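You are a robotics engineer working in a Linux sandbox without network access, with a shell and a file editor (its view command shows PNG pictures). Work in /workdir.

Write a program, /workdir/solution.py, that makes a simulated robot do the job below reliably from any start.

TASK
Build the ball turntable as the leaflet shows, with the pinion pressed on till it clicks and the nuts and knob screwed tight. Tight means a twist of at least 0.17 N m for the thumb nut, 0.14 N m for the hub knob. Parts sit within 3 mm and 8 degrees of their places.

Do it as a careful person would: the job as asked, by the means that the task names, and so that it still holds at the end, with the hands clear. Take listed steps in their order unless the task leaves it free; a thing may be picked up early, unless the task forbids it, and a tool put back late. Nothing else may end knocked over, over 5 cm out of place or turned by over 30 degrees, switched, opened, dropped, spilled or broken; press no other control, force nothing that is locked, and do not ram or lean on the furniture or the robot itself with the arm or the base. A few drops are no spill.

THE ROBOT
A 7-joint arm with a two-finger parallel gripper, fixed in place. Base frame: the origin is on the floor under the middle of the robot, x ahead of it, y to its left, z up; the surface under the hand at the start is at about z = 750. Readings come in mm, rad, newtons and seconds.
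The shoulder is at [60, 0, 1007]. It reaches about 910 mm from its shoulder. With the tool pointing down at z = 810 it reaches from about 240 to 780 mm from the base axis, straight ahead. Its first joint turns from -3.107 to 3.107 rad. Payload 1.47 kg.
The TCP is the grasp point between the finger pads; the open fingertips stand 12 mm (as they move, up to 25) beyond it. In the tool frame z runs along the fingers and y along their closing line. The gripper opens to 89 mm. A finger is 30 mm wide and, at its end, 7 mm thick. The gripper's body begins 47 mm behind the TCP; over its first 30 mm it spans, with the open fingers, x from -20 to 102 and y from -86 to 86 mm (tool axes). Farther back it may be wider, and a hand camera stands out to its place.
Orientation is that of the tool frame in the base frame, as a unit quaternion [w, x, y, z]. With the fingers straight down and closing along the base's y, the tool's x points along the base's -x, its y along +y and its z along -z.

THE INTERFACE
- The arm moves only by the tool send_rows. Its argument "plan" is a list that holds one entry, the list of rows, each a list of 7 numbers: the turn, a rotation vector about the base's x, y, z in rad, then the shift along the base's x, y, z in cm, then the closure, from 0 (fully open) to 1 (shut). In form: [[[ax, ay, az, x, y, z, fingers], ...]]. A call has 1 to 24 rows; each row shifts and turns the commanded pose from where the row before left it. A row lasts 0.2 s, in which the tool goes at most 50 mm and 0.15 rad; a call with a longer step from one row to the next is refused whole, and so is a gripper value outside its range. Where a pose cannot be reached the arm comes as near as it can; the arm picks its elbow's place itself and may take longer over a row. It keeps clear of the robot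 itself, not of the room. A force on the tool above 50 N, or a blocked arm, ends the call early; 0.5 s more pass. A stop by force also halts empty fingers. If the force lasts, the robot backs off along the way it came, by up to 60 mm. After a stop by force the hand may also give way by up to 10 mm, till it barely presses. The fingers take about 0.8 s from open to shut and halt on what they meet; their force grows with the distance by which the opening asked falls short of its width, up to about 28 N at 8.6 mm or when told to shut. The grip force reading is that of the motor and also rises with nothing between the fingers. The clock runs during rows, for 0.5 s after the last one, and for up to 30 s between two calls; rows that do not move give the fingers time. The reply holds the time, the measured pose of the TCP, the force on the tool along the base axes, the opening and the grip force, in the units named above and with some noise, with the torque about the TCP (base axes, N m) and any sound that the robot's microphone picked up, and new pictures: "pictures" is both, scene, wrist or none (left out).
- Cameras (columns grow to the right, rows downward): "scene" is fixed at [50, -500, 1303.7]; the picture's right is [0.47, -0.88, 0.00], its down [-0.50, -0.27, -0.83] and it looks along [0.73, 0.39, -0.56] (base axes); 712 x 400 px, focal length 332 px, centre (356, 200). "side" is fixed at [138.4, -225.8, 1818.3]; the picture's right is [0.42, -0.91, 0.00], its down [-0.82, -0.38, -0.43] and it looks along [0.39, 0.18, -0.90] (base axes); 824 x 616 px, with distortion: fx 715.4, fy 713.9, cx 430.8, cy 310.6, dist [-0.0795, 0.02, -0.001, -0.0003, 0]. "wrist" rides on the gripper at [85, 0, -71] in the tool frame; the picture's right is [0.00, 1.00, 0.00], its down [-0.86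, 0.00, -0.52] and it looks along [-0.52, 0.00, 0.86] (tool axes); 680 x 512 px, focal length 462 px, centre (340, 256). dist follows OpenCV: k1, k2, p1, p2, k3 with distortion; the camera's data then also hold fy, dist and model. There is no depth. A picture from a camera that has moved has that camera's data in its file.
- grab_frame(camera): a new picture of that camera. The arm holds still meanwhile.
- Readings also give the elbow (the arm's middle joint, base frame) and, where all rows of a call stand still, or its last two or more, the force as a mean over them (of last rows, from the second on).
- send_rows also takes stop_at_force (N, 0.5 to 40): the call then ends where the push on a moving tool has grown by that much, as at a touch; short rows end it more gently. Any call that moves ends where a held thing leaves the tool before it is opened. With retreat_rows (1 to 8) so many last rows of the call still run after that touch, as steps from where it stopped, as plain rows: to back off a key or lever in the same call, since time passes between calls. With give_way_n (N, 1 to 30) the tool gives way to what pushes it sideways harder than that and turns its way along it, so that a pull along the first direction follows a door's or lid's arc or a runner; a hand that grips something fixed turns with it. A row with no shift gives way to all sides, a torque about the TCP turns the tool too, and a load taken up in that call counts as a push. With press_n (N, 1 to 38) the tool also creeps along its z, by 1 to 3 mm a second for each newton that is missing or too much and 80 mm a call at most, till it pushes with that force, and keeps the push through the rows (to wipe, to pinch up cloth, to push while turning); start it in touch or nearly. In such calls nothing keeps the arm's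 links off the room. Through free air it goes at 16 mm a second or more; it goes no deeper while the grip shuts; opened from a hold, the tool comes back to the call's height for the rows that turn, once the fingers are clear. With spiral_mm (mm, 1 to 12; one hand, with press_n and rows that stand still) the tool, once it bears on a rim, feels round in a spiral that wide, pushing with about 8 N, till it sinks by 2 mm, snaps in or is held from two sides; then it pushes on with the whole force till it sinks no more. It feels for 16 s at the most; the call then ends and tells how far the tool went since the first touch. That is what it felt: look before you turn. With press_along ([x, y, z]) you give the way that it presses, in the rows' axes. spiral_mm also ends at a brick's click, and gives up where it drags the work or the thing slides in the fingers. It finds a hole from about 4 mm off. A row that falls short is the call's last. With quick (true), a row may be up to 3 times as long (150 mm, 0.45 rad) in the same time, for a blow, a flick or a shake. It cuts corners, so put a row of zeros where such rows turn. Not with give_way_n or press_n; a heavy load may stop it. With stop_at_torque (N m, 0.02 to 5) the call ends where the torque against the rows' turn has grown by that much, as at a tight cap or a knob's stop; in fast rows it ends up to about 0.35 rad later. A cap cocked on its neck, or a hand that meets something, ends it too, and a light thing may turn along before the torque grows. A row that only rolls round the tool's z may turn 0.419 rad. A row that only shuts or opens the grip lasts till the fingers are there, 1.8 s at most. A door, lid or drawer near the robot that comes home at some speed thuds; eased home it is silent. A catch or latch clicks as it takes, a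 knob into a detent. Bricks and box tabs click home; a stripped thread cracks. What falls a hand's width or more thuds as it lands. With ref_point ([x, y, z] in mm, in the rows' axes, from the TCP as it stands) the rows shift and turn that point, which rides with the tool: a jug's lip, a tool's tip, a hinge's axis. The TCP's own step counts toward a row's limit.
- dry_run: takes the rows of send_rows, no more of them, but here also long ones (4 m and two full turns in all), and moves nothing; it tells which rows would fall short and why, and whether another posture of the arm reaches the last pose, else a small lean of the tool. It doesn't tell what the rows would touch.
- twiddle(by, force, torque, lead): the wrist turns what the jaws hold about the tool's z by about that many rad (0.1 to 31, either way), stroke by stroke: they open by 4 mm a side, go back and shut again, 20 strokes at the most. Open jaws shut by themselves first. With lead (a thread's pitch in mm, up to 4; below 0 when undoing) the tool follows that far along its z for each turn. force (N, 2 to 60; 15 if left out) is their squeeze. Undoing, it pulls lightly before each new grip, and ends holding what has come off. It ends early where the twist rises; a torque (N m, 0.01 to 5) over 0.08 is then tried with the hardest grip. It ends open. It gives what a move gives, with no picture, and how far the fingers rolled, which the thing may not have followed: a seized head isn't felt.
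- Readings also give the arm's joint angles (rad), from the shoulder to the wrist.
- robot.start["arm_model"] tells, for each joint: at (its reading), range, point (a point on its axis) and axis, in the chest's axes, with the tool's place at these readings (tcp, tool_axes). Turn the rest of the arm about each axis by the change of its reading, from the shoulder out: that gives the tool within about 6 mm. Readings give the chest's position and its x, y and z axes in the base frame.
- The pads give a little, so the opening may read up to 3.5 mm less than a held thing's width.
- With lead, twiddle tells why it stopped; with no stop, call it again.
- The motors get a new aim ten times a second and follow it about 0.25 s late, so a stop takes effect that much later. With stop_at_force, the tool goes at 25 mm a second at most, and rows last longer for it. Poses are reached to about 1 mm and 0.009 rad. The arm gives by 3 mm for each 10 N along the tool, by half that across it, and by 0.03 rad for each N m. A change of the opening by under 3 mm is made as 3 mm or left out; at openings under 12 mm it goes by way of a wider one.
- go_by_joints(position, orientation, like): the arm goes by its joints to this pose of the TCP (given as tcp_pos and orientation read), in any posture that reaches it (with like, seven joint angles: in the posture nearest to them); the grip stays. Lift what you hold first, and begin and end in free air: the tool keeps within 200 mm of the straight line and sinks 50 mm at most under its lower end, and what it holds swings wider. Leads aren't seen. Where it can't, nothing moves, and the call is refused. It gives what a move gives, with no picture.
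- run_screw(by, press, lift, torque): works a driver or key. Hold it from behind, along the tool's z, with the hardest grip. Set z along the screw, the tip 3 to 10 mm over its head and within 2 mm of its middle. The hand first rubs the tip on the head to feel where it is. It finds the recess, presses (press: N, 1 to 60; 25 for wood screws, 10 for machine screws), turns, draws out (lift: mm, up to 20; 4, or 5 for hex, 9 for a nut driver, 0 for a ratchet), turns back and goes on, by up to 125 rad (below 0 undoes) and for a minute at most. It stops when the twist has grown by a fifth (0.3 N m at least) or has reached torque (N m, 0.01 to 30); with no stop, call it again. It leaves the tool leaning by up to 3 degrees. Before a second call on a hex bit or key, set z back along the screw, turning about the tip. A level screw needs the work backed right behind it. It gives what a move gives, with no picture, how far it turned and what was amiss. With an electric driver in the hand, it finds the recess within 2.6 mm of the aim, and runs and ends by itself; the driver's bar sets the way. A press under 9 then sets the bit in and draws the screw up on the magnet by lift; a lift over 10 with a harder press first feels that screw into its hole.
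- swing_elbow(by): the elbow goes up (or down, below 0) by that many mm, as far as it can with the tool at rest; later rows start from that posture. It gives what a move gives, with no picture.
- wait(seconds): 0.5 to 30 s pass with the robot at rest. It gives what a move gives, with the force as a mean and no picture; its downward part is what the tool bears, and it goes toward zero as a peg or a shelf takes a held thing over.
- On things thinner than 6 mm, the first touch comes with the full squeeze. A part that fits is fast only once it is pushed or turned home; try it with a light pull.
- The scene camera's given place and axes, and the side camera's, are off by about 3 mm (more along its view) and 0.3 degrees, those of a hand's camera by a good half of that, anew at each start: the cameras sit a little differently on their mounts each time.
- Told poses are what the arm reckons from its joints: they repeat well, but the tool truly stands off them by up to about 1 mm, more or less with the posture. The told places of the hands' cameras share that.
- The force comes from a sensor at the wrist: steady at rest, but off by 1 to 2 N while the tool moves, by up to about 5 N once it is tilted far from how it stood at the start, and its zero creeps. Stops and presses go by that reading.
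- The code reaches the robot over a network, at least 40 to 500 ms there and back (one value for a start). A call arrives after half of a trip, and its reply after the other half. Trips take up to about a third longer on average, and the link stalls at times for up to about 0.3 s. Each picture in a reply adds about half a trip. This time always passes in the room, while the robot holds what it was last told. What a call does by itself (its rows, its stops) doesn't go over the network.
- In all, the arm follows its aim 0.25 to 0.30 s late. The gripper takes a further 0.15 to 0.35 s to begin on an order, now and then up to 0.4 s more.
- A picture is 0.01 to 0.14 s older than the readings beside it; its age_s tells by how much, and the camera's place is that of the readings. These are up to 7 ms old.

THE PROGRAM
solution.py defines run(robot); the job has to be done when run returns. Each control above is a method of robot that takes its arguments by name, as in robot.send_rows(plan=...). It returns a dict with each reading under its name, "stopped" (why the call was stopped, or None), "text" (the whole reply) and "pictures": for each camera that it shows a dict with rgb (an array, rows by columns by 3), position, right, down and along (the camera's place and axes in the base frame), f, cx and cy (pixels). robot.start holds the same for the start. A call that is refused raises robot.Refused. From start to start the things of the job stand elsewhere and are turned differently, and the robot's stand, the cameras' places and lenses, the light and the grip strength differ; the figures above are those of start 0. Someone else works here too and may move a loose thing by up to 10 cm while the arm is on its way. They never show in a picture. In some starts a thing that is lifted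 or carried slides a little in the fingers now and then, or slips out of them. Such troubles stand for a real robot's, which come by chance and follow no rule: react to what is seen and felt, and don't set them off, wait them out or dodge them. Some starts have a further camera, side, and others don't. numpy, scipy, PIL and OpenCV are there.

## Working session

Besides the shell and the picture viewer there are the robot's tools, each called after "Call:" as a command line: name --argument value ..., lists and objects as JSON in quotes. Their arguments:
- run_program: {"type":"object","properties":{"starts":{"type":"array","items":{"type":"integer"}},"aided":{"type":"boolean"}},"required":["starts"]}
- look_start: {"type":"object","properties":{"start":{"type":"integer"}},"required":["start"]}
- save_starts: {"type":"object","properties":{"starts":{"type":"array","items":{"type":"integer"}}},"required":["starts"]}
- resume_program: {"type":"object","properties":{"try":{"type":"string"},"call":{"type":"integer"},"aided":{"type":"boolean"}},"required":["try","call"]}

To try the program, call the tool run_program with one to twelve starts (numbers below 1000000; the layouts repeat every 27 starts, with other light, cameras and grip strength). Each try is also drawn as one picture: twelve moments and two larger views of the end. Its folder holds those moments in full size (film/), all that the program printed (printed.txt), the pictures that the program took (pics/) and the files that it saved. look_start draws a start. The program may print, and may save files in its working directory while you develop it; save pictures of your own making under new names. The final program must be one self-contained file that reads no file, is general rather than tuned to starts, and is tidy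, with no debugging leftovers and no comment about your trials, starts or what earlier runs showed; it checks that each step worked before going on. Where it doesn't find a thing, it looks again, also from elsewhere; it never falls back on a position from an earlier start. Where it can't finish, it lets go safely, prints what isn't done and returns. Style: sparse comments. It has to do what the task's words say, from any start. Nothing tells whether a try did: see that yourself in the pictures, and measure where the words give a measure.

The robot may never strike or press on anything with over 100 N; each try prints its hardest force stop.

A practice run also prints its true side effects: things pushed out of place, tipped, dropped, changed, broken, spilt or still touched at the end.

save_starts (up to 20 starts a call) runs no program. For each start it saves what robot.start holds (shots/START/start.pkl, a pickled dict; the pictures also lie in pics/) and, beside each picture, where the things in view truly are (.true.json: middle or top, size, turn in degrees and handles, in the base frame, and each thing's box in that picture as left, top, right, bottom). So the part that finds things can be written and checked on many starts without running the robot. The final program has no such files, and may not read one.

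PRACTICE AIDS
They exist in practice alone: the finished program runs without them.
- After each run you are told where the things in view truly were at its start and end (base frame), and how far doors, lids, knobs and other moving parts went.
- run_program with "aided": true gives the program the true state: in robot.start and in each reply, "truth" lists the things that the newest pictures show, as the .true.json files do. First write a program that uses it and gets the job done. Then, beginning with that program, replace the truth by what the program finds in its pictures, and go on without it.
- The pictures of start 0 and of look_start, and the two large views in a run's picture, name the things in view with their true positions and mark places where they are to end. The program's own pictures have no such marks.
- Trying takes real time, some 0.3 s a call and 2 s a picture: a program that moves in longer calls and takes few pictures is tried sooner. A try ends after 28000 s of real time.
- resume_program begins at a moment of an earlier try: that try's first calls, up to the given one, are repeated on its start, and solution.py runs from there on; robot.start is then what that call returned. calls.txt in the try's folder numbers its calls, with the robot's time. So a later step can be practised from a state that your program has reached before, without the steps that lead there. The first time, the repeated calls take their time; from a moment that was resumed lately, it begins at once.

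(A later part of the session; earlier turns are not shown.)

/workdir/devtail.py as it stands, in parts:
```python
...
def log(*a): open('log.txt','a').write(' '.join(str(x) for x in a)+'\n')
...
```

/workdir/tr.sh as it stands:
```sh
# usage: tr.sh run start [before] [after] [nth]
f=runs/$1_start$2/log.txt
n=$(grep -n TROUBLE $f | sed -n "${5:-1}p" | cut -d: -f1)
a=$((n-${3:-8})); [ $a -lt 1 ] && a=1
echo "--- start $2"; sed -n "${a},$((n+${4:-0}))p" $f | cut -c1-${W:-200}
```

View /workdir/pics/x.png

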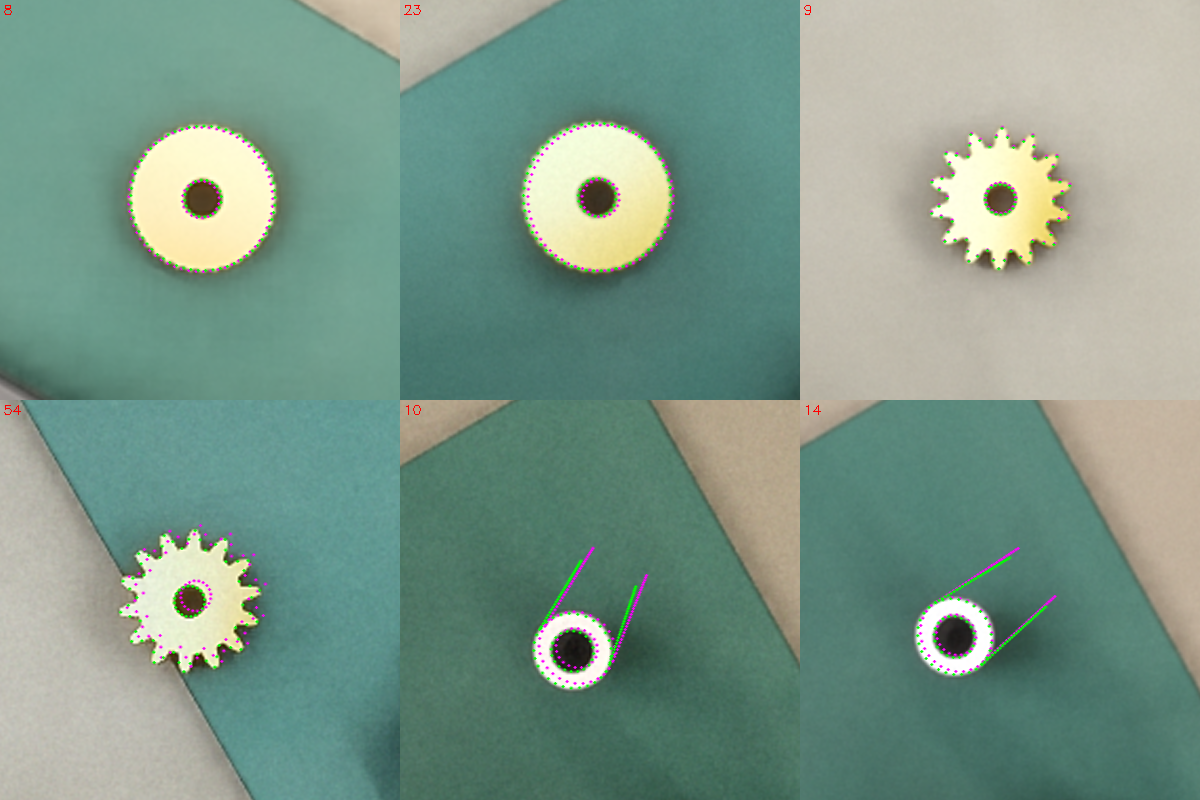

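```bash
cd /workdir && W=170 sh tr.sh 015 21 14 3 1; W=170 sh tr.sh 015 21 12 0 3; grep -h 'gap 3[0-9]' runs/014_start1/log.txt runs/014_start4/log.txt runs/015_start25/log.txt runs/015_start0/log.txt | grep '#[0-9]*  2   t=1[01]' | cut -c1-100
```

```text
--- start 21
  #270  5  pic t=1116 [626.2  38.6 927.7] F [ 0.4 -1.2 -0.5] gap 88.7  
    at_seat ball stand [-0.1  0.1  1.9] [675.9  39.8 847. ] t[ 0.1 -0.1] y-1.5 m 0.76
DONE ball stand t=1116 cpu=114
== ball
  #271  9  pic t=1120 [466.2 -46.  842.4] F [ 0.3 -1.1 -0.3] gap 88.7  
    meas ball [516.9 -46.3 755.6] t[-0.  0.] y0.1 m 0.72
    plan [516.9 -46.3 790. ] t[-0.  0.] y135.1 INV 58
  #272  13  pic t=1124 [517.8 -47.6 828.7] F [ 0.3 -0.9 -0.2] gap 57.6  
    meas ball [516.9 -46.2 755.8] t[-0.  0.] y0.2 m 0.75
    plan [516.9 -46.2 790.2] t[-0.  0.] y135.2 INV 58
  #273  5 stop_at=6  t=1128 [517.2 -47.5 789.6] F [ 0.3 -0.7 -0.3] gap 57.6  
  #274  2   t=1130 [517.2 -47.3 789.8] F [ 0.3 -0.8 -0.3] gap 36.0  
  #275  2   t=1132 [517.2 -47.3 789.8] F [ 0.3 -0.7 -0.3] gap 58.0  
  #276  4   t=1134 [517.9 -47.4 829.4] F [ 0.6 -0.9  0. ] gap 58.0  
TROUBLE in pick the fingers missed it
  #277  10  pic t=1137 [ 390.2 -116.2  834.7] F [ 0.1 -0.9  0. ] gap 88.7  
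    meas ball [ 434.7 -141.4  748.8] t[ 0. -0.] y0.1 m 0.68
    plan [ 434.7 -141.4  783.2] t[ 0. -0.] y150.1 INV 58
--- start 21
  #281  2   t=1148 [ 435.  -142.3  783.5] F [ 0.4 -0.8  0.3] gap 57.6  
  #282  4   t=1149 [ 435.6 -142.4  823.3] F [ 0.4 -0.6  0. ] gap 57.6  
TROUBLE in pick the fingers missed it
  #283  8  pic t=1152 [ 397.8 -255.4  835.4] F [ 0.6 -1.1  0. ] gap 88.7  
    meas ball [ 441.  -280.8  749.1] t[-0. -0.] y0.1 m 0.68
    plan [ 441.  -280.8  783.4] t[-0. -0.] y-164.9 INV 58
  #284  13  pic t=1156 [ 441.6 -281.5  822.4] F [ 0.2 -0.8 -0.3] gap 57.6  
    meas ball [ 440.9 -280.7  749.9] t[-0.  0.] y0.2 m 0.69
    plan [ 440.9 -280.7  784.3] t[-0.  0.] y-164.8 INV 58
  #285  5 stop_at=6  t=1160 [ 442.  -281.5  783.3] F [ 0.3 -0.9 -0.2] gap 57.6  
  #286  2   t=1163 [ 441.7 -280.7  783.6] F [ 0.3 -0.8 -0.2] gap 38.9 STOP row 2: the held thing left the tool 
  #287  4  pic t=1164 [ 441.5 -280.3  808.6] F [ 0.6 -0.4 -0.5] gap 36.7  
TROUBLE in check_grip it slipped out of the fingers
  #278  2   t=1001 [ 558.  -121.2  914.5] F [ 0.7  0.1 -0.5] gap 36.4  
  #279  2   t=1002 [ 558.4 -119.6  914.4] F [ 0.4  0.  -0.3] gap 36.4  
  #288  2   t=1024 [ 486.9 -441.6  790.8] F [ 0.8 -0.4 -0.5] gap 36.4  
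  #292  2   t=1032 [ 557.  -201.   911.5] F [ 0.5  0.  -0.4] gap 36.4  
  #293  2   t=1033 [ 557.1 -200.7  911.4] F [ 0.2  0.3 -0.7] gap 36.4  
  #294  2   t=1034 [ 557.3 -199.9  911.2] F [ 0.7 -0.3 -0.4] gap 36.4  
  #303  2   t=1054 [ 413.8 -426.6  784.4] F [0.5 0.2 0.1] gap 36.4  
  #259  2   t=1007 [ 740.8 -233.2  796.7] F [ 0.3 -0.2  1.7] gap 32.0  
  #273  2   t=1040 [516.9 -30.2 790.3] F [-0.1  0.  -0.1] gap 36.4  
  #278  2   t=1052 [607.5  80.9 916. ] F [ 0.1 -0.1  0. ] gap 36.4  
  #279  2   t=1053 [606.4  80.6 915.2] F [-0.2  0.   0.1] gap 36.4  
  #288  2   t=1074 [ 540.7 -260.7  791.6] F [-0.2  0.   0.1] gap 36.9  
  #292  2   t=1083 [608.1   2.6 915.9] F [ 0.  -0.2 -0.1] gap 36.9  
  #293  2   t=1084 [607.8   1.7 915.6] F [ 0.1 -0.2  0. ] gap 36.9  
  #294  2   t=1085 [607.8   2.7 916. ] F [-0.1  0.  -0.1] gap 36.9  
  #295  2   t=1086 [606.8   2.4 915.6] F [-0.2  0.   0. ] gap 36.9  
  #304  2   t=1105 [ 448.2 -119.6  784.4] F [-0.1  0.   0.2] gap 36.9  
  #309  2   t=1115 [677.5  40.9 916.2] F [-0.2  0.1  0. ] gap 36.9  
  #278  2   t=1012 [463.4 -28.  788. ] F [-0.6  0.4 -0.7] gap 36.7  
  #282  2   t=1019 [556.  -67.1 912.3] F [-1.   0.1 -0.9] gap 36.7  
  #283  2   t=1020 [556.5 -66.9 912.5] F [-0.7  0.3 -0.7] gap 36.7  
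  #292  2   t=1040 [ 346.3 -316.1  782.8] F [-1.2  0.6 -0.6] gap 36.7  
  #304  2   t=1067 [ 393.8 -397.7  782. ] F [-1.4  0.1 -1.2] gap 36.7  
  #309  2   t=1078 [ 626.6 -107.9  913.3] F [-1.   0.4 -1.2] gap 36.7  
  #310  2   t=1079 [ 626.7 -108.1  913.3] F [-1.1  0.3 -0.7] gap 36.7  
  #269  2   t=1011 [ 611.1 -338.4  795. ] F [-0.5 -0.9  0.5] gap 32.8  
  #274  2   t=1022 [557.5 -17.5 892.2] F [-0.6 -0.5  0.3] gap 32.8  
  #275  2   t=1023 [556.8 -17.9 891.9] F [-0.3 -0.3 -0.1] gap 32.8  
  #285  2   t=1044 [ 550.4 -345.7  794.9] F [-0.3 -0.4  0.2] gap 32.0  
  #289  2   t=1054 [557.3 -96.8 894.3] F [-0.1 -0.5  0.5] gap 32.0  
  #290  2   t=1055 [556.8 -97.2 893.9] F [-0.2 -0.5  0.2] gap 32.0  
  #300  2   t=1075 [ 501.9 -274.4  790.4] F [-0.6 -0.1  0. ] gap 36.8  
  #304  2   t=1084 [628.7 -60.  913.9] F [-0.8 -0.4  0. ] gap 36.8  
  #305  2   t=1085 [628.2 -60.5 913.8] F [-0.6 -0.4 -0.1] gap 36.8  
  #315  2   t=1110 [ 459.1 -102.   789.9] F [-0.3 -0.5  0.4] gap 36.8  
  #328  2   t=1145 [ 407.3 -407.1  784. ] F [-0.4  0.1  0.2] gap 36.8  
  #333  2   t=1155 [556.6 -97.1 909.6] F [ 0.  -0.3 -0.2] gap 36.8  
```

```bash
cd /workdir && W=170 sh tr.sh 015 3 12 3 1;  W=170 sh tr.sh 015 3 20 0 3; W=170 sh tr.sh 015 2 20 0 2; W=170 sh tr.sh 015 2 6 3 1
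```

```text
--- start 3
DONE motor t=125 cpu=34
== double gear
  #41  10  pic t=129 [613.  456.7 832.9] F [-0.7  0.4  0.5] gap 88.4  
    meas double gear [611.8 506.8 755.9] t[-0. -0.] y7.4 m 0.56
    plan [608.7 502.8 793.2] t[ 9.1 -7. ] y-127.6 INV 38
  #42  12  pic t=133 [607.4 500.3 811.5] F [-0.2 -0.2  0.4] gap 37.7  
    meas double gear [611.8 506.7 756.1] t[-0.  0.] y7.5 m 0.29
    plan [608.7 502.7 793.4] t[ 9.1 -7. ] y-127.5 INV 38
  #43  4 stop_at=6  t=136 [610.2 502.7 793.8] F [-0.4  0.   0.4] gap 37.7  
  #44  2   t=138 [610.  502.7 793.4] F [-0.3 -0.2  0.3] gap 0.0  
  #45  2   t=140 [610.  502.7 793.4] F [-0.4 -0.2  0.4] gap 38.1  
  #46  2   t=142 [608.2 500.1 811.9] F [ 0.1 -0.4  0.1] gap 38.1  
TROUBLE in pick the fingers missed it
  #47  7  pic t=144 [588.6 463.4 832.4] F [-0.7  0.  -0.1] gap 88.8  
TROUBLE in measure it isn't where it was seen
  #48  15  pic t=148 [ 529.4  318.5 1070.5] F [-0.5  0.  -0.1] gap 88.8  
--- start 3
  #164  2   t=477 [537.5 187.2 857.8] F [ 0.9 -0.6  0.2] gap 24.1  
  #165  2   t=478 [537.9 187.1 857.6] F [ 0.9 -0.8  0.4] gap 24.1  
  #166  2   t=480 [538.  187.2 857.6] F [-1.2 -2.7  0.8] gap 24.1  
  #167  2   t=481 [538.  187.6 857.8] F [-1.2 -2.1  0.2] gap 24.1  
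    lined up, miss [-0.4 -0.2  7. ] drop 0 tool [538.4 187.8 850.8] t[ 0.1 -0.1] y-120.0 INV
  #168  10 stop_at=4  t=483 [537.9 187.6 857.7] F [-1.  -1.1  0.3] gap 24.1 STOP row 4: force 
  #169  2  pic t=484 [538.  187.7 857.7] F [-1.9 -2.3  0.7] gap 24.1  
    hold [-1.6 -0.  34.4] sup 0.91 n 70 world [537.3 186.4 823.3] t[-0.5  0.2] y-75.0
    height 4.4
  #170 twiddle  by=6 lead=1.0 force=20 torque=0.25  t=505 [537.6 186.9 857.3] F [-0.7 -0.2 -0.1] gap 37.4  fingers rolled=6.004
  #171  2  pic t=506 [537.6 186.9 857.3] F [-0.8 -0.4 -0.1] gap 37.4  
    at_seat thumb nut [-0.1  0.2  3.8] [537.6 186.8 822.7] t[ 0. -0.] y-74.9 m 0.55
  #172 twiddle  by=31 lead=1.0 force=20 torque=0.25  t=570 [537.6 186.6 855.8] F [-0.6  0.  -0.2] gap 37.4  fingers rolled=16.406
  #173  2  pic t=572 [537.6 186.6 855.8] F [-0.6 -0.1 -0.2] gap 37.4  
    at_seat thumb nut [-0.3 -0.2  2.4] [537.4 186.4 821.3] t[ 0. -0.] y-74.9 m 0.68
  #174 twiddle  by=31 lead=1.0 force=20 torque=0.25  t=613 [538.3 187.2 856.6] F [-1.1 -0.3  0.5] gap 0.0 STOP the grip shut on nothing fingers rolled=6.807
  #175  2  pic t=614 [538.3 187.2 856.6] F [-1.  -0.6  0.4] gap 0.0  
    at_seat thumb nut [ 0. -1. -1.] [537.7 185.6 817.9] t[0. 0.] y-74.9 m 0.00
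  #176  4   t=616 [538.4 187.  869.2] F [-0.8 -0.4 -0.2] gap 0.0  
  #177  3  pic t=618 [538.2 187.4 896.9] F [-0.8 -0.6 -0.5] gap 0.0  
TROUBLE in screw_on it doesn't get tight
--- start 2
    follow base [580.2 -13.2 768.4] t[-0. -0.] y0.1 sup 0.87 n 175
  #185  1   t=616 [622.5 -13.8 860.8] F [-0.4 -0.2  0.3] gap 25.0  
  #186  2   t=617 [622.3 -13.8 861.2] F [-0.4 -0.5  0.5] gap 25.0  
  #187  2   t=618 [622.1 -13.3 861.3] F [-0.2 -0.3  0.4] gap 25.0  
    lined up, miss [0.1 0.3 8.6] drop 0 tool [622.  -13.6 852.7] t[-0.1  0. ] y-119.9 INV
  #188  10 stop_at=4  t=620 [622.2 -13.5 857.9] F [ 0.6 -1.4  0.1] gap 25.0 STOP row 5: force 
  #189  2  pic t=621 [622.2 -13.5 857.9] F [ 0.3 -1.7  0. ] gap 25.0  
    hold [ 0.5 -0.  33.2] sup 0.89 n 75 world [622.3 -13.2 824.7] t[-0.2  0.2] y-89.6
    height 5.3
  #190 twiddle  by=6 lead=1.0 force=20 torque=0.25  t=640 [622.1 -13.  857.2] F [-0.5 -0.1  0.3] gap 37.8  fingers rolled=6.004
  #191  2  pic t=641 [622.1 -13.  857.2] F [-0.5 -0.2  0.5] gap 37.8  
    at_seat thumb nut [-0.4 -0.7  4.3] [621.8 -13.8 823.7] t[-0.  0.] y-89.6 m 0.64
  #192 twiddle  by=31 lead=1.0 force=20 torque=0.25  t=704 [621.6 -13.3 855. ] F [-0.1 -0.1  0.3] gap 37.8  fingers rolled=17.279
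  #193  2  pic t=705 [621.6 -13.3 855. ] F [-0.4 -0.1  0.3] gap 37.8  
    at_seat thumb nut [-1.2 -0.1  2.1] [621.  -13.3 821.5] t[-0.4  0.8] y-89.6 m 0.62
  #194 twiddle  by=31 lead=1.0 force=20 torque=0.25  t=755 [624.4 -13.3 857. ] F [-0.5 -0.5  0.4] gap 0.0 STOP the grip shut on nothing fingers rolled=7.662
  #195  2  pic t=756 [624.4 -13.3 857. ] F [-0.7 -0.4  0.3] gap 0.0  
    at_seat thumb nut [ 0. -1. -1.] [622.2 -14.1 818.4] t[0. 0.] y-89.6 m 0.00
  #196  4   t=758 [624.1 -13.6 869.1] F [-0.7 -0.4  0.1] gap 0.0  
  #197  3  pic t=759 [625.2 -14.  896.3] F [-0.7 -0.5  0.4] gap 0.0  
TROUBLE in screw_on it doesn't get tight
--- start 2
  #149  1  pic t=365 [682.3 -24.9 805.7] F [-0.4 -0.8  0.6] gap 42.1  
    meas thumb nut [682.1 -25.1 756.2] t[-0. -0.] y-0.1 m 0.73
    plan [682.1 -25.1 789.4] t[-0. -0.] y-45.1 INV 42.5
  #150  4 stop_at=6  t=369 [682.4 -24.8 789.3] F [ 0.  -0.5  0.7] gap 42.1  
  #151  2   t=371 [682.4 -25.  789.2] F [ 0.1 -0.4  1. ] gap 24.2  
  #152  4  pic t=372 [682.9 -24.7 814.9] F [-0.1 -0.7  0.4] gap 0.0 STOP row 4: the held thing left the tool 
TROUBLE in check_grip it slipped out of the fingers
  #153  16  pic t=376 [ 526.9 -276.4 1100.5] F [-0.4 -0.5  0.4] gap 88.5  
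  #154  7  pic t=378 [ 527.6 -141.8 1090.6] F [-0.4 -0.7  0.6] gap 88.5  
  #155  8  pic t=381 [ 527.3    9.9 1081.4] F [-0.1 -0.7  0.4] gap 88.5  
```

```bash
cd /workdir && W=150 sh tr.sh 015 24 42 0 1 | grep -v '#[0-9]*  [12]   t';  W=170 sh tr.sh 015 24 9 2 2; grep -m1 LIST runs/015_start24/log.txt | tr ';' '\n' | grep 'pinion'; W=170 sh tr.sh 015 0 3 0 1; grep -c . runs/015_start*/log.txt | head -1; grep -h 'spiral' runs/01[45]_start*/log.txt | cut -c1-200
```

```text
--- start 24
  #13  4  pic t=57 [568.3 115.4 815. ] F [-0.4  0.1  0. ] gap 21.3  
    hold [-0.5  0.1 26.4] sup 0.97 n 132 world [568.3 115.1 788.6] t[ 0.6 -0.2] y0.0
  #14  21  pic t=62 [ 581.3 -158.8  902.3] F [-0.1  0.   0. ] gap 21.3  
    hold [-0.6  0.  26.6] sup 0.95 n 132 world [ 581.  -159.3  875.7] t[-0.  0.] y-14.5
    follow base [ 580.3 -112.4  767.9] t[ 0.1 -0.1] y0.2 sup 0.95 n 592
    lined up, miss [-0.  -0.2 72.6] drop 4 tool [ 580.7 -158.4  822.5] t[0.1 0. ] y-119.8 INV
  #17  4 stop_at=4  t=66 [ 581.1 -158.5  886.8] F [-0.9  0.3  2. ] gap 21.3  
  #18  12 stop_at=7  t=67 [ 581.3 -158.3  886.1] F [0.  0.5 0. ] gap 21.3 STOP row 3: force 
  #19  2  pic t=68 [ 581.6 -158.5  886.7] F [-0.1  0.3  0. ] gap 21.3  
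    hold [-1.   0.1 26.7] sup 0.63 n 132 world [ 581.2 -159.4  860. ] t[ 0.7 -0.4] y-14.5
    height 64.1
  #20  3   t=69 [ 581.  -158.4  898.9] F [-0.3  0.2 -0.1] gap 21.3  
  #21  6  pic t=71 [ 580.3 -157.6  902.8] F [-0.3  0.2  0.3] gap 21.3  
    hold [-1.1  0.1 26.7] sup 0.68 n 132 world [ 580.  -158.8  876.1] t[ 0.5 -0. ] y-0.3
    follow base [ 580.5 -112.4  767.8] t[ 0.1 -0.1] y0.2 sup 0.95 n 574
    lined up, miss [ 0.1  0.1 72.9] drop 4 tool [ 581.  -157.3  822.5] t[-0.7  0.2] y-104.8 INV
  #29  4 stop_at=4  t=80 [ 581.4 -157.7  886. ] F [-0.7 -0.6  0.4] gap 21.3  
  #30  12 stop_at=7  t=81 [ 581.4 -157.8  885.5] F [-1.   0.3  0.9] gap 21.3 STOP row 3: force 
  #31  2  pic t=82 [ 581.2 -157.6  885.6] F [-0.4 -1.2  0. ] gap 21.3  
    hold [-1.2  0.1 26.6] sup 0.64 n 132 world [ 580.9 -158.9  859. ] t[-0.1  0.1] y-0.3
    height 63.2
  #32  3   t=83 [ 581.5 -157.4  898.3] F [-0.1  0.2  0. ] gap 21.3  
  #33  6  pic t=85 [ 580.6 -157.7  902. ] F [-0.1  0.1  0.2] gap 21.3  
    hold [-1.3  0.  26.1] sup 0.67 n 132 world [ 580.  -159.   875.9] t[-1.8  0.8] y-14.4
    follow base [ 580.4 -112.7  767.9] t[ 0.1 -0.1] y0.2 sup 0.95 n 594
    lined up, miss [-0.1  0.1 72.7] drop 4 tool [ 580.9 -158.6  822.1] t[ 1.3 -0.7] y-119.8 INV
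  #35  4 stop_at=4  t=88 [ 580.5 -158.4  885.6] F [-0.3  0.2  1.7] gap 21.3  
  #36  12 stop_at=7  t=89 [ 580.7 -158.5  885.3] F [0.  0.  0.1] gap 21.3 STOP row 3: force 
  #37  2  pic t=90 [ 580.8 -158.6  885.5] F [-0.4  0.1 -0.2] gap 21.3  
    hold [-1.3  0.  25.6] sup 0.83 n 132 world [ 580.6 -159.2  859.9] t[-1.9  0.7] y-14.2
    height 64.0
  #38  3   t=91 [ 580.7 -158.4  898.8] F [0.  0.2 0. ] gap 21.3  
TROUBLE in slide_on it doesn't go on
--- start 24
    plan [445.3 106.7 782.7] t[ 0. -0.] y-83.6 INV 38
  #105  12  pic t=215 [446.1 106.6 797.8] F [-0.2  0.4  0.1] gap 37.5  
    meas pinion [446.   99.6 748.3] t[ 0. -0.] y6.4 m 0.75
    plan [439.1 100.7 776.8] t[ 0. -0.] y-8.6 INV 38
  #106  14  pic t=220 [440.1 100.9 798.7] F [-0.3  0.4  0.5] gap 37.5  
    meas pinion [446.   99.6 748.1] t[0. 0.] y6.4 m 0.81
    plan [439.1 100.6 779. ] t[0. 0.] y-8.6 INV 38
  #107  3 stop_at=6  t=222 [440.1 100.6 780.4] F [-0.8 -0.7  1.9] gap 37.5 STOP row 3: force 
  #108  2   t=224 [439.2 100.3 798.8] F [-0.2  0.3  0.3] gap 37.5  
TROUBLE in pick the hand met something
  #109  18  pic t=228 [445.7  48.8 822.5] F [-0.1  0.5 -0.2] gap 88.8  
TROUBLE in measure it isn't where it was seen
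 pinion [447 101 754] t0 m0.60
--- start 0
  #207  4  pic t=746 [ 639.8 -212.6  817.3] F [-0.3 -0.2 -1.3] gap 24.0  
    hold [-0.2 -0.  35.7] sup 0.69 n 350 world [ 639.6 -212.3  781.6] t[ 0.2 -0.1] y0.0
  #208  23  pic t=747 [ 639.2 -212.3  922.8] F [-0.5  0.3 -0.8] gap 0.0 STOP row 5: the held thing left the tool 
TROUBLE in check_grip it slipped out of the fingers
runs/015_start0/log.txt:597
  #18  6 press_n=8 spiral_=3  t=67 [ 578.8 -160.9  823.7] F [0.7 0.4 0.1] gap 22.0 STOP row 6: it sank and bears again, or is held from two sides the tool went since the first touch=[-1.4, -0.1, -0.4]
  #71  6 press_n=8 spiral_=3  t=166 [629.4 126.4 827.3] F [0.1 0.  1.9] gap 20.0 STOP row 6: it sank and bears again, or is held from two sides the tool went since the first touch=[-0.8, -2.3, -10.3]
  #142  6 press_n=8 spiral_=3  t=346 [604.5  87.5 840.9] F [ 0.2 -2.8  7.2] gap 24.0  the tool went since the first touch=[-0.8, 0.4, -0.3]
  #30  6 press_n=8 spiral_=3  t=88 [578.4 -61.7 820.3] F [-0.4  0.8  0.9] gap 21.2 STOP row 6: it sank and bears again, or is held from two sides the tool went since the first touch=[-1.1, -0.9, -64.5
  #83  6 press_n=8 spiral_=3  t=199 [578.5  28.9 821.6] F [-0.1  0.2  1.7] gap 20.0 STOP row 6: it sank and bears again, or is held from two sides the tool went since the first touch=[-2.0, -0.9, -10.
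  #142  6 press_n=8 spiral_=3  t=345 [627.3 -13.6 824.1] F [-0.4  0.4  0.6] gap 12.0 STOP row 6: it sank and bears again, or is held from two sides the tool went since the first touch=[-1.3, 0.1, -0.3
  #47  6 press_n=8 spiral_=3  t=136 [579.5 -14.2 828.3] F [-0.3  0.1  0.8] gap 20.5 STOP row 6: it sank and bears again, or is held from two sides the tool went since the first touch=[-0.5, 0.4, -24.0
  #65  6 press_n=8 spiral_=3  t=183 [581.  127.5 822. ] F [-0.6 -0.1  0.7] gap 20.4 STOP row 6: it sank and bears again, or is held from two sides the tool went since the first touch=[0.4, -0.5, -9.8]
  #18  6 press_n=8 spiral_=3  t=75 [579.9 -60.4 821. ] F [-0.3  0.   1. ] gap 21.1 STOP row 6: it sank and bears again, or is held from two sides the tool went since the first touch=[-0.4, -0.1, -64.4
  #68  6 press_n=8 spiral_=3  t=183 [577.9  26.3 824.1] F [1.2 0.3 0.2] gap 19.5 STOP row 6: it sank and bears again, or is held from two sides the tool went since the first touch=[-2.6, -0.5, 0.7]
  #98  6 press_n=8 spiral_=3  t=200 [ 579.9 -113.   827.6] F [-0.2  0.2  1. ] gap 19.5 STOP row 6: it sank and bears again, or is held from two sides the tool went since the first touch=[-0.8, -0.2, -
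  #23  6 press_n=8 spiral_=3  t=79 [ 579.9 -109.1  822. ] F [-0.9  0.2  0.3] gap 22.0 STOP row 6: it sank and bears again, or is held from two sides the tool went since the first touch=[-0.4, 0.1, -64
  #39  6 press_n=8 spiral_=3  t=110 [580.4 -27.5 807.2] F [-0.8  0.1 -0.3] gap 41.9 STOP row 6: it sank and bears again, or is held from two sides the tool went since the first touch=[0.1, -0.1, -6.2]
  #57  6 press_n=8 spiral_=3  t=150 [579.  -63.  826.9] F [-0.5 -0.4  0.8] gap 20.0 STOP row 6: it sank and bears again, or is held from two sides the tool went since the first touch=[-0.9, -0.3, 0.0]
  #73  6 press_n=8 spiral_=3  t=185 [580.2 -22.  821.2] F [-0.7  0.5  0.6] gap 20.0 STOP row 6: it sank and bears again, or is held from two sides the tool went since the first touch=[-0.4, 0.0, -9.2]
  #33  6 press_n=8 spiral_=3  t=108 [581.7 -58.2 877.4] F [ 0.7 -0.4  0.4] gap 21.2 STOP row 6: it sank and bears again, or is held from two sides the tool went since the first touch=[0.6, 1.6, -7.9]
  #67  6 press_n=8 spiral_=3  t=186 [580.9 -12.5 827.5] F [-0.1 -0.3  0.6] gap 20.0 STOP row 6: it sank and bears again, or is held from two sides the tool went since the first touch=[-1.1, 0.2, -24.8
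  #108  6 press_n=8 spiral_=3  t=294 [526.2 186.6 820.8] F [-1.1 -0.9  0.5] gap 12.2 STOP row 6: it sank and bears again, or is held from two sides the tool went since the first touch=[-0.6, 0.2, -1.2
  #145  6 press_n=8 spiral_=3  t=386 [547.3 185.2 841.3] F [-0.5  0.8  0.1] gap 23.9 STOP row 6: it sank and bears again, or is held from two sides the tool went since the first touch=[-1.3, -1.4, 0.2
  #56  6 press_n=8 spiral_=3  t=150 [ 580.2 -112.4  828.7] F [-0.5  0.1  0.9] gap 20.4 STOP row 6: it sank and bears again, or is held from two sides the tool went since the first touch=[-0.7, 0.2, -2
```

```bash
cd /workdir && cat > st1.py <<'E'
import re,glob,sys,collections,numpy as np
Z=collections.defaultdict(list); M=collections.defaultdict(list); S=collections.defaultdict(list); SM=collections.defaultdict(list)
for f in sum((glob.glob(f'runs/{r}_start*/log.txt') for r in sys.argv[1:]),[]):
    for l in open(f):
        m=re.match(r'\s+meas (.*?) \[(.*?)\] t\[(.*?)\].* m (\S+)',l)
        if m:
            p=np.array(m[2].split(),float); t=np.array(m[3].split(),float); M[m[1]].append(float(m[4]))
            if np.hypot(*t)<2: Z[m[1]].append(p[2])
        m=re.match(r'\s+at_seat (.*?) \[(.*?)\] .* m (\S+)',l)
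        if m: S[m[1]].append(np.array(m[2].split(),float)); SM[m[1]].append(float(m[3]))
for k in Z:
    z=np.array(Z[k]); s=np.array(S[k]) if S[k] else np.zeros((1,3))
    print(f'{k:12}','z',np.percentile(z,[0,25,50,75,100]).round(1),'m',np.percentile(M[k],[0,10,50]).round(2),'seat',np.median(s,axis=0).round(1),'zr',s[:,2].min(),s[:,2].max(),'m',np.percentile(SM[k] or [0],[0,10,50]).round(2))
E
python3 st1.py 014 015; grep -h 'facing' runs/01[45]_start*/log.txt | awk '{print $4}' | sort -n | head -8 | tr '\n' ' '; grep -h 'press_n=[23]' runs/01[45]_start*/log.txt | cut -c1-120; grep -h -B1 'press_n=22' runs/01[45]_start*/log.txt | grep stop_at | cut -c1-100 | head -4
```

```text
bearing      z [749.3 763.4 763.8 764.  764.6] m [0.67 0.76 0.8 ] seat [-0.   0.1  0. ] zr -1.5 1.1 m [0.71 0.73 0.75]
double gear  z [755.4 756.  756.2 756.6 757. ] m [0.29 0.57 0.68] seat [ 0.  -0.2 -0.2] zr -0.5 0.8 m [0.52 0.54 0.62]
pinion       z [746.8 747.7 750.6 753.6 754.2] m [0.26 0.29 0.6 ] seat [-0.2  0.1 -0.1] zr -0.7 0.3 m [0.48 0.51 0.58]
big gear     z [755.3 755.7 756.  756.3 756.5] m [0.71 0.72 0.74] seat [ 0.2 -0.1  0.1] zr -0.5 1.0 m [0.61 0.63 0.65]
spacer tube  z [754.1 755.4 755.8 756.2 756.7] m [0.33 0.57 0.73] seat [0.2 0.  0.2] zr -1.0 2.1 m [0.5  0.59 0.64]
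bridge       z [764.4 764.7 765.  765.3 765.4] m [0.61 0.72 0.77] seat [-0.1  0.   0.2] zr -0.2 0.6 m [0.38 0.4  0.45]
thumb nut    z [749.8 750.2 756.2 756.8 758.7] m [0.23 0.41 0.69] seat [-0.2 -0.2  2.1] zr -1.0 5.0 m [0.   0.57 0.64]
platter      z [755.1 755.6 756.1 756.2 756.5] m [0.45 0.47 0.5 ] seat [-0.1 -0.2 -0.4] zr -0.6 -0.0 m [0.49 0.49 0.52]
knob         z [755.2 755.3 755.8 756.9 757.3] m [0.37 0.41 0.46] seat [0.1 0.1 2.3] zr 0.7 6.0 m [0.42 0.44 0.51]
ball stand   z [754.2 755.8 756.4 756.9 758.5] m [0.58 0.6  0.64] seat [0.1 0.4 0.6] zr -0.0 1.9 m [0.68 0.69 0.69]
ball         z [748.  749.  750.1 755.9 757. ] m [0.64 0.66 0.7 ] seat [ 0.2 -0.1 -0.3] zr -1.3 0.0 m [0.75 0.77 0.78]
motor        z [749.7 750.1 750.3 751.8 755.7] m [0.53 0.6  0.67] seat [ 0.3 -0.2  0.5] zr -0.0 1.1 m [0.64 0.67 0.69]
0.06 0.07 0.15 0.27 0.27 0.28 0.30 0.30   #73  12 press_n=22  t=180 [582.  -79.3 830.6] F [-9.8  1.4 20.1] gap 0.0  heard=snap
  #80  12 press_n=22  t=185 [630.8 121.7 830.6] F [-8.4 -1.7 20.3] gap 0.0  heard=snap
  #93  12 press_n=22  t=219 [580.9  21.6 830.3] F [-9.2  0.1 21.9] gap 0.0  heard=snap
  #75  12 press_n=22  t=201 [581.1  19.5 830.3] F [-9.   0.2 21.3] gap 0.0  heard=snap
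  #74  12 press_n=22  t=204 [581.4 121.7 830.1] F [-10.   -1.8  23.1] gap 0.0  heard=snap
  #77  12 press_n=22  t=203 [581.3  19.9 830.2] F [-8.3 -0.9 21.9] gap 0.0  heard=snap
  #76  12 press_n=22  t=224 [630.3 122.9 830.2] F [-7.9 -2.2 19.7] gap 0.0  heard=snap
  #86  12 press_n=22  t=199 [580.7 121.6 830.6] F [-9.5 -1.5 22.7] gap 0.0  heard=snap
  #83  12 press_n=22  t=208 [581.3 -28.  830.4] F [-11.2   0.8  23.5] gap 0.0  heard=snap
  #91  12 press_n=22  t=273 [580.8 222.6 830.2] F [-10.4  -3.6  22.1] gap 0.0  heard=snap
  #75  12 press_n=22  t=202 [580.7 221.6 829.8] F [-8.7 -4.1 22.5] gap 0.0  heard=snap
  #72  11 stop_at=4  t=177 [581.3 -79.1 831.7] F [0.8 0.1 0.5] gap 0.0 STOP row 10: force 
  #79  11 stop_at=4  t=182 [629.5 121.1 831.7] F [0.1 0.1 0.9] gap 0.0 STOP row 11: force 
  #92  11 stop_at=4  t=216 [579.7  21.6 831.5] F [-0.3  0.2  1.5] gap 0.0 STOP row 8: force 
  #74  11 stop_at=4  t=198 [580.7  19.5 831.6] F [-0.4  0.   0.7] gap 0.0 STOP row 9: force 
```

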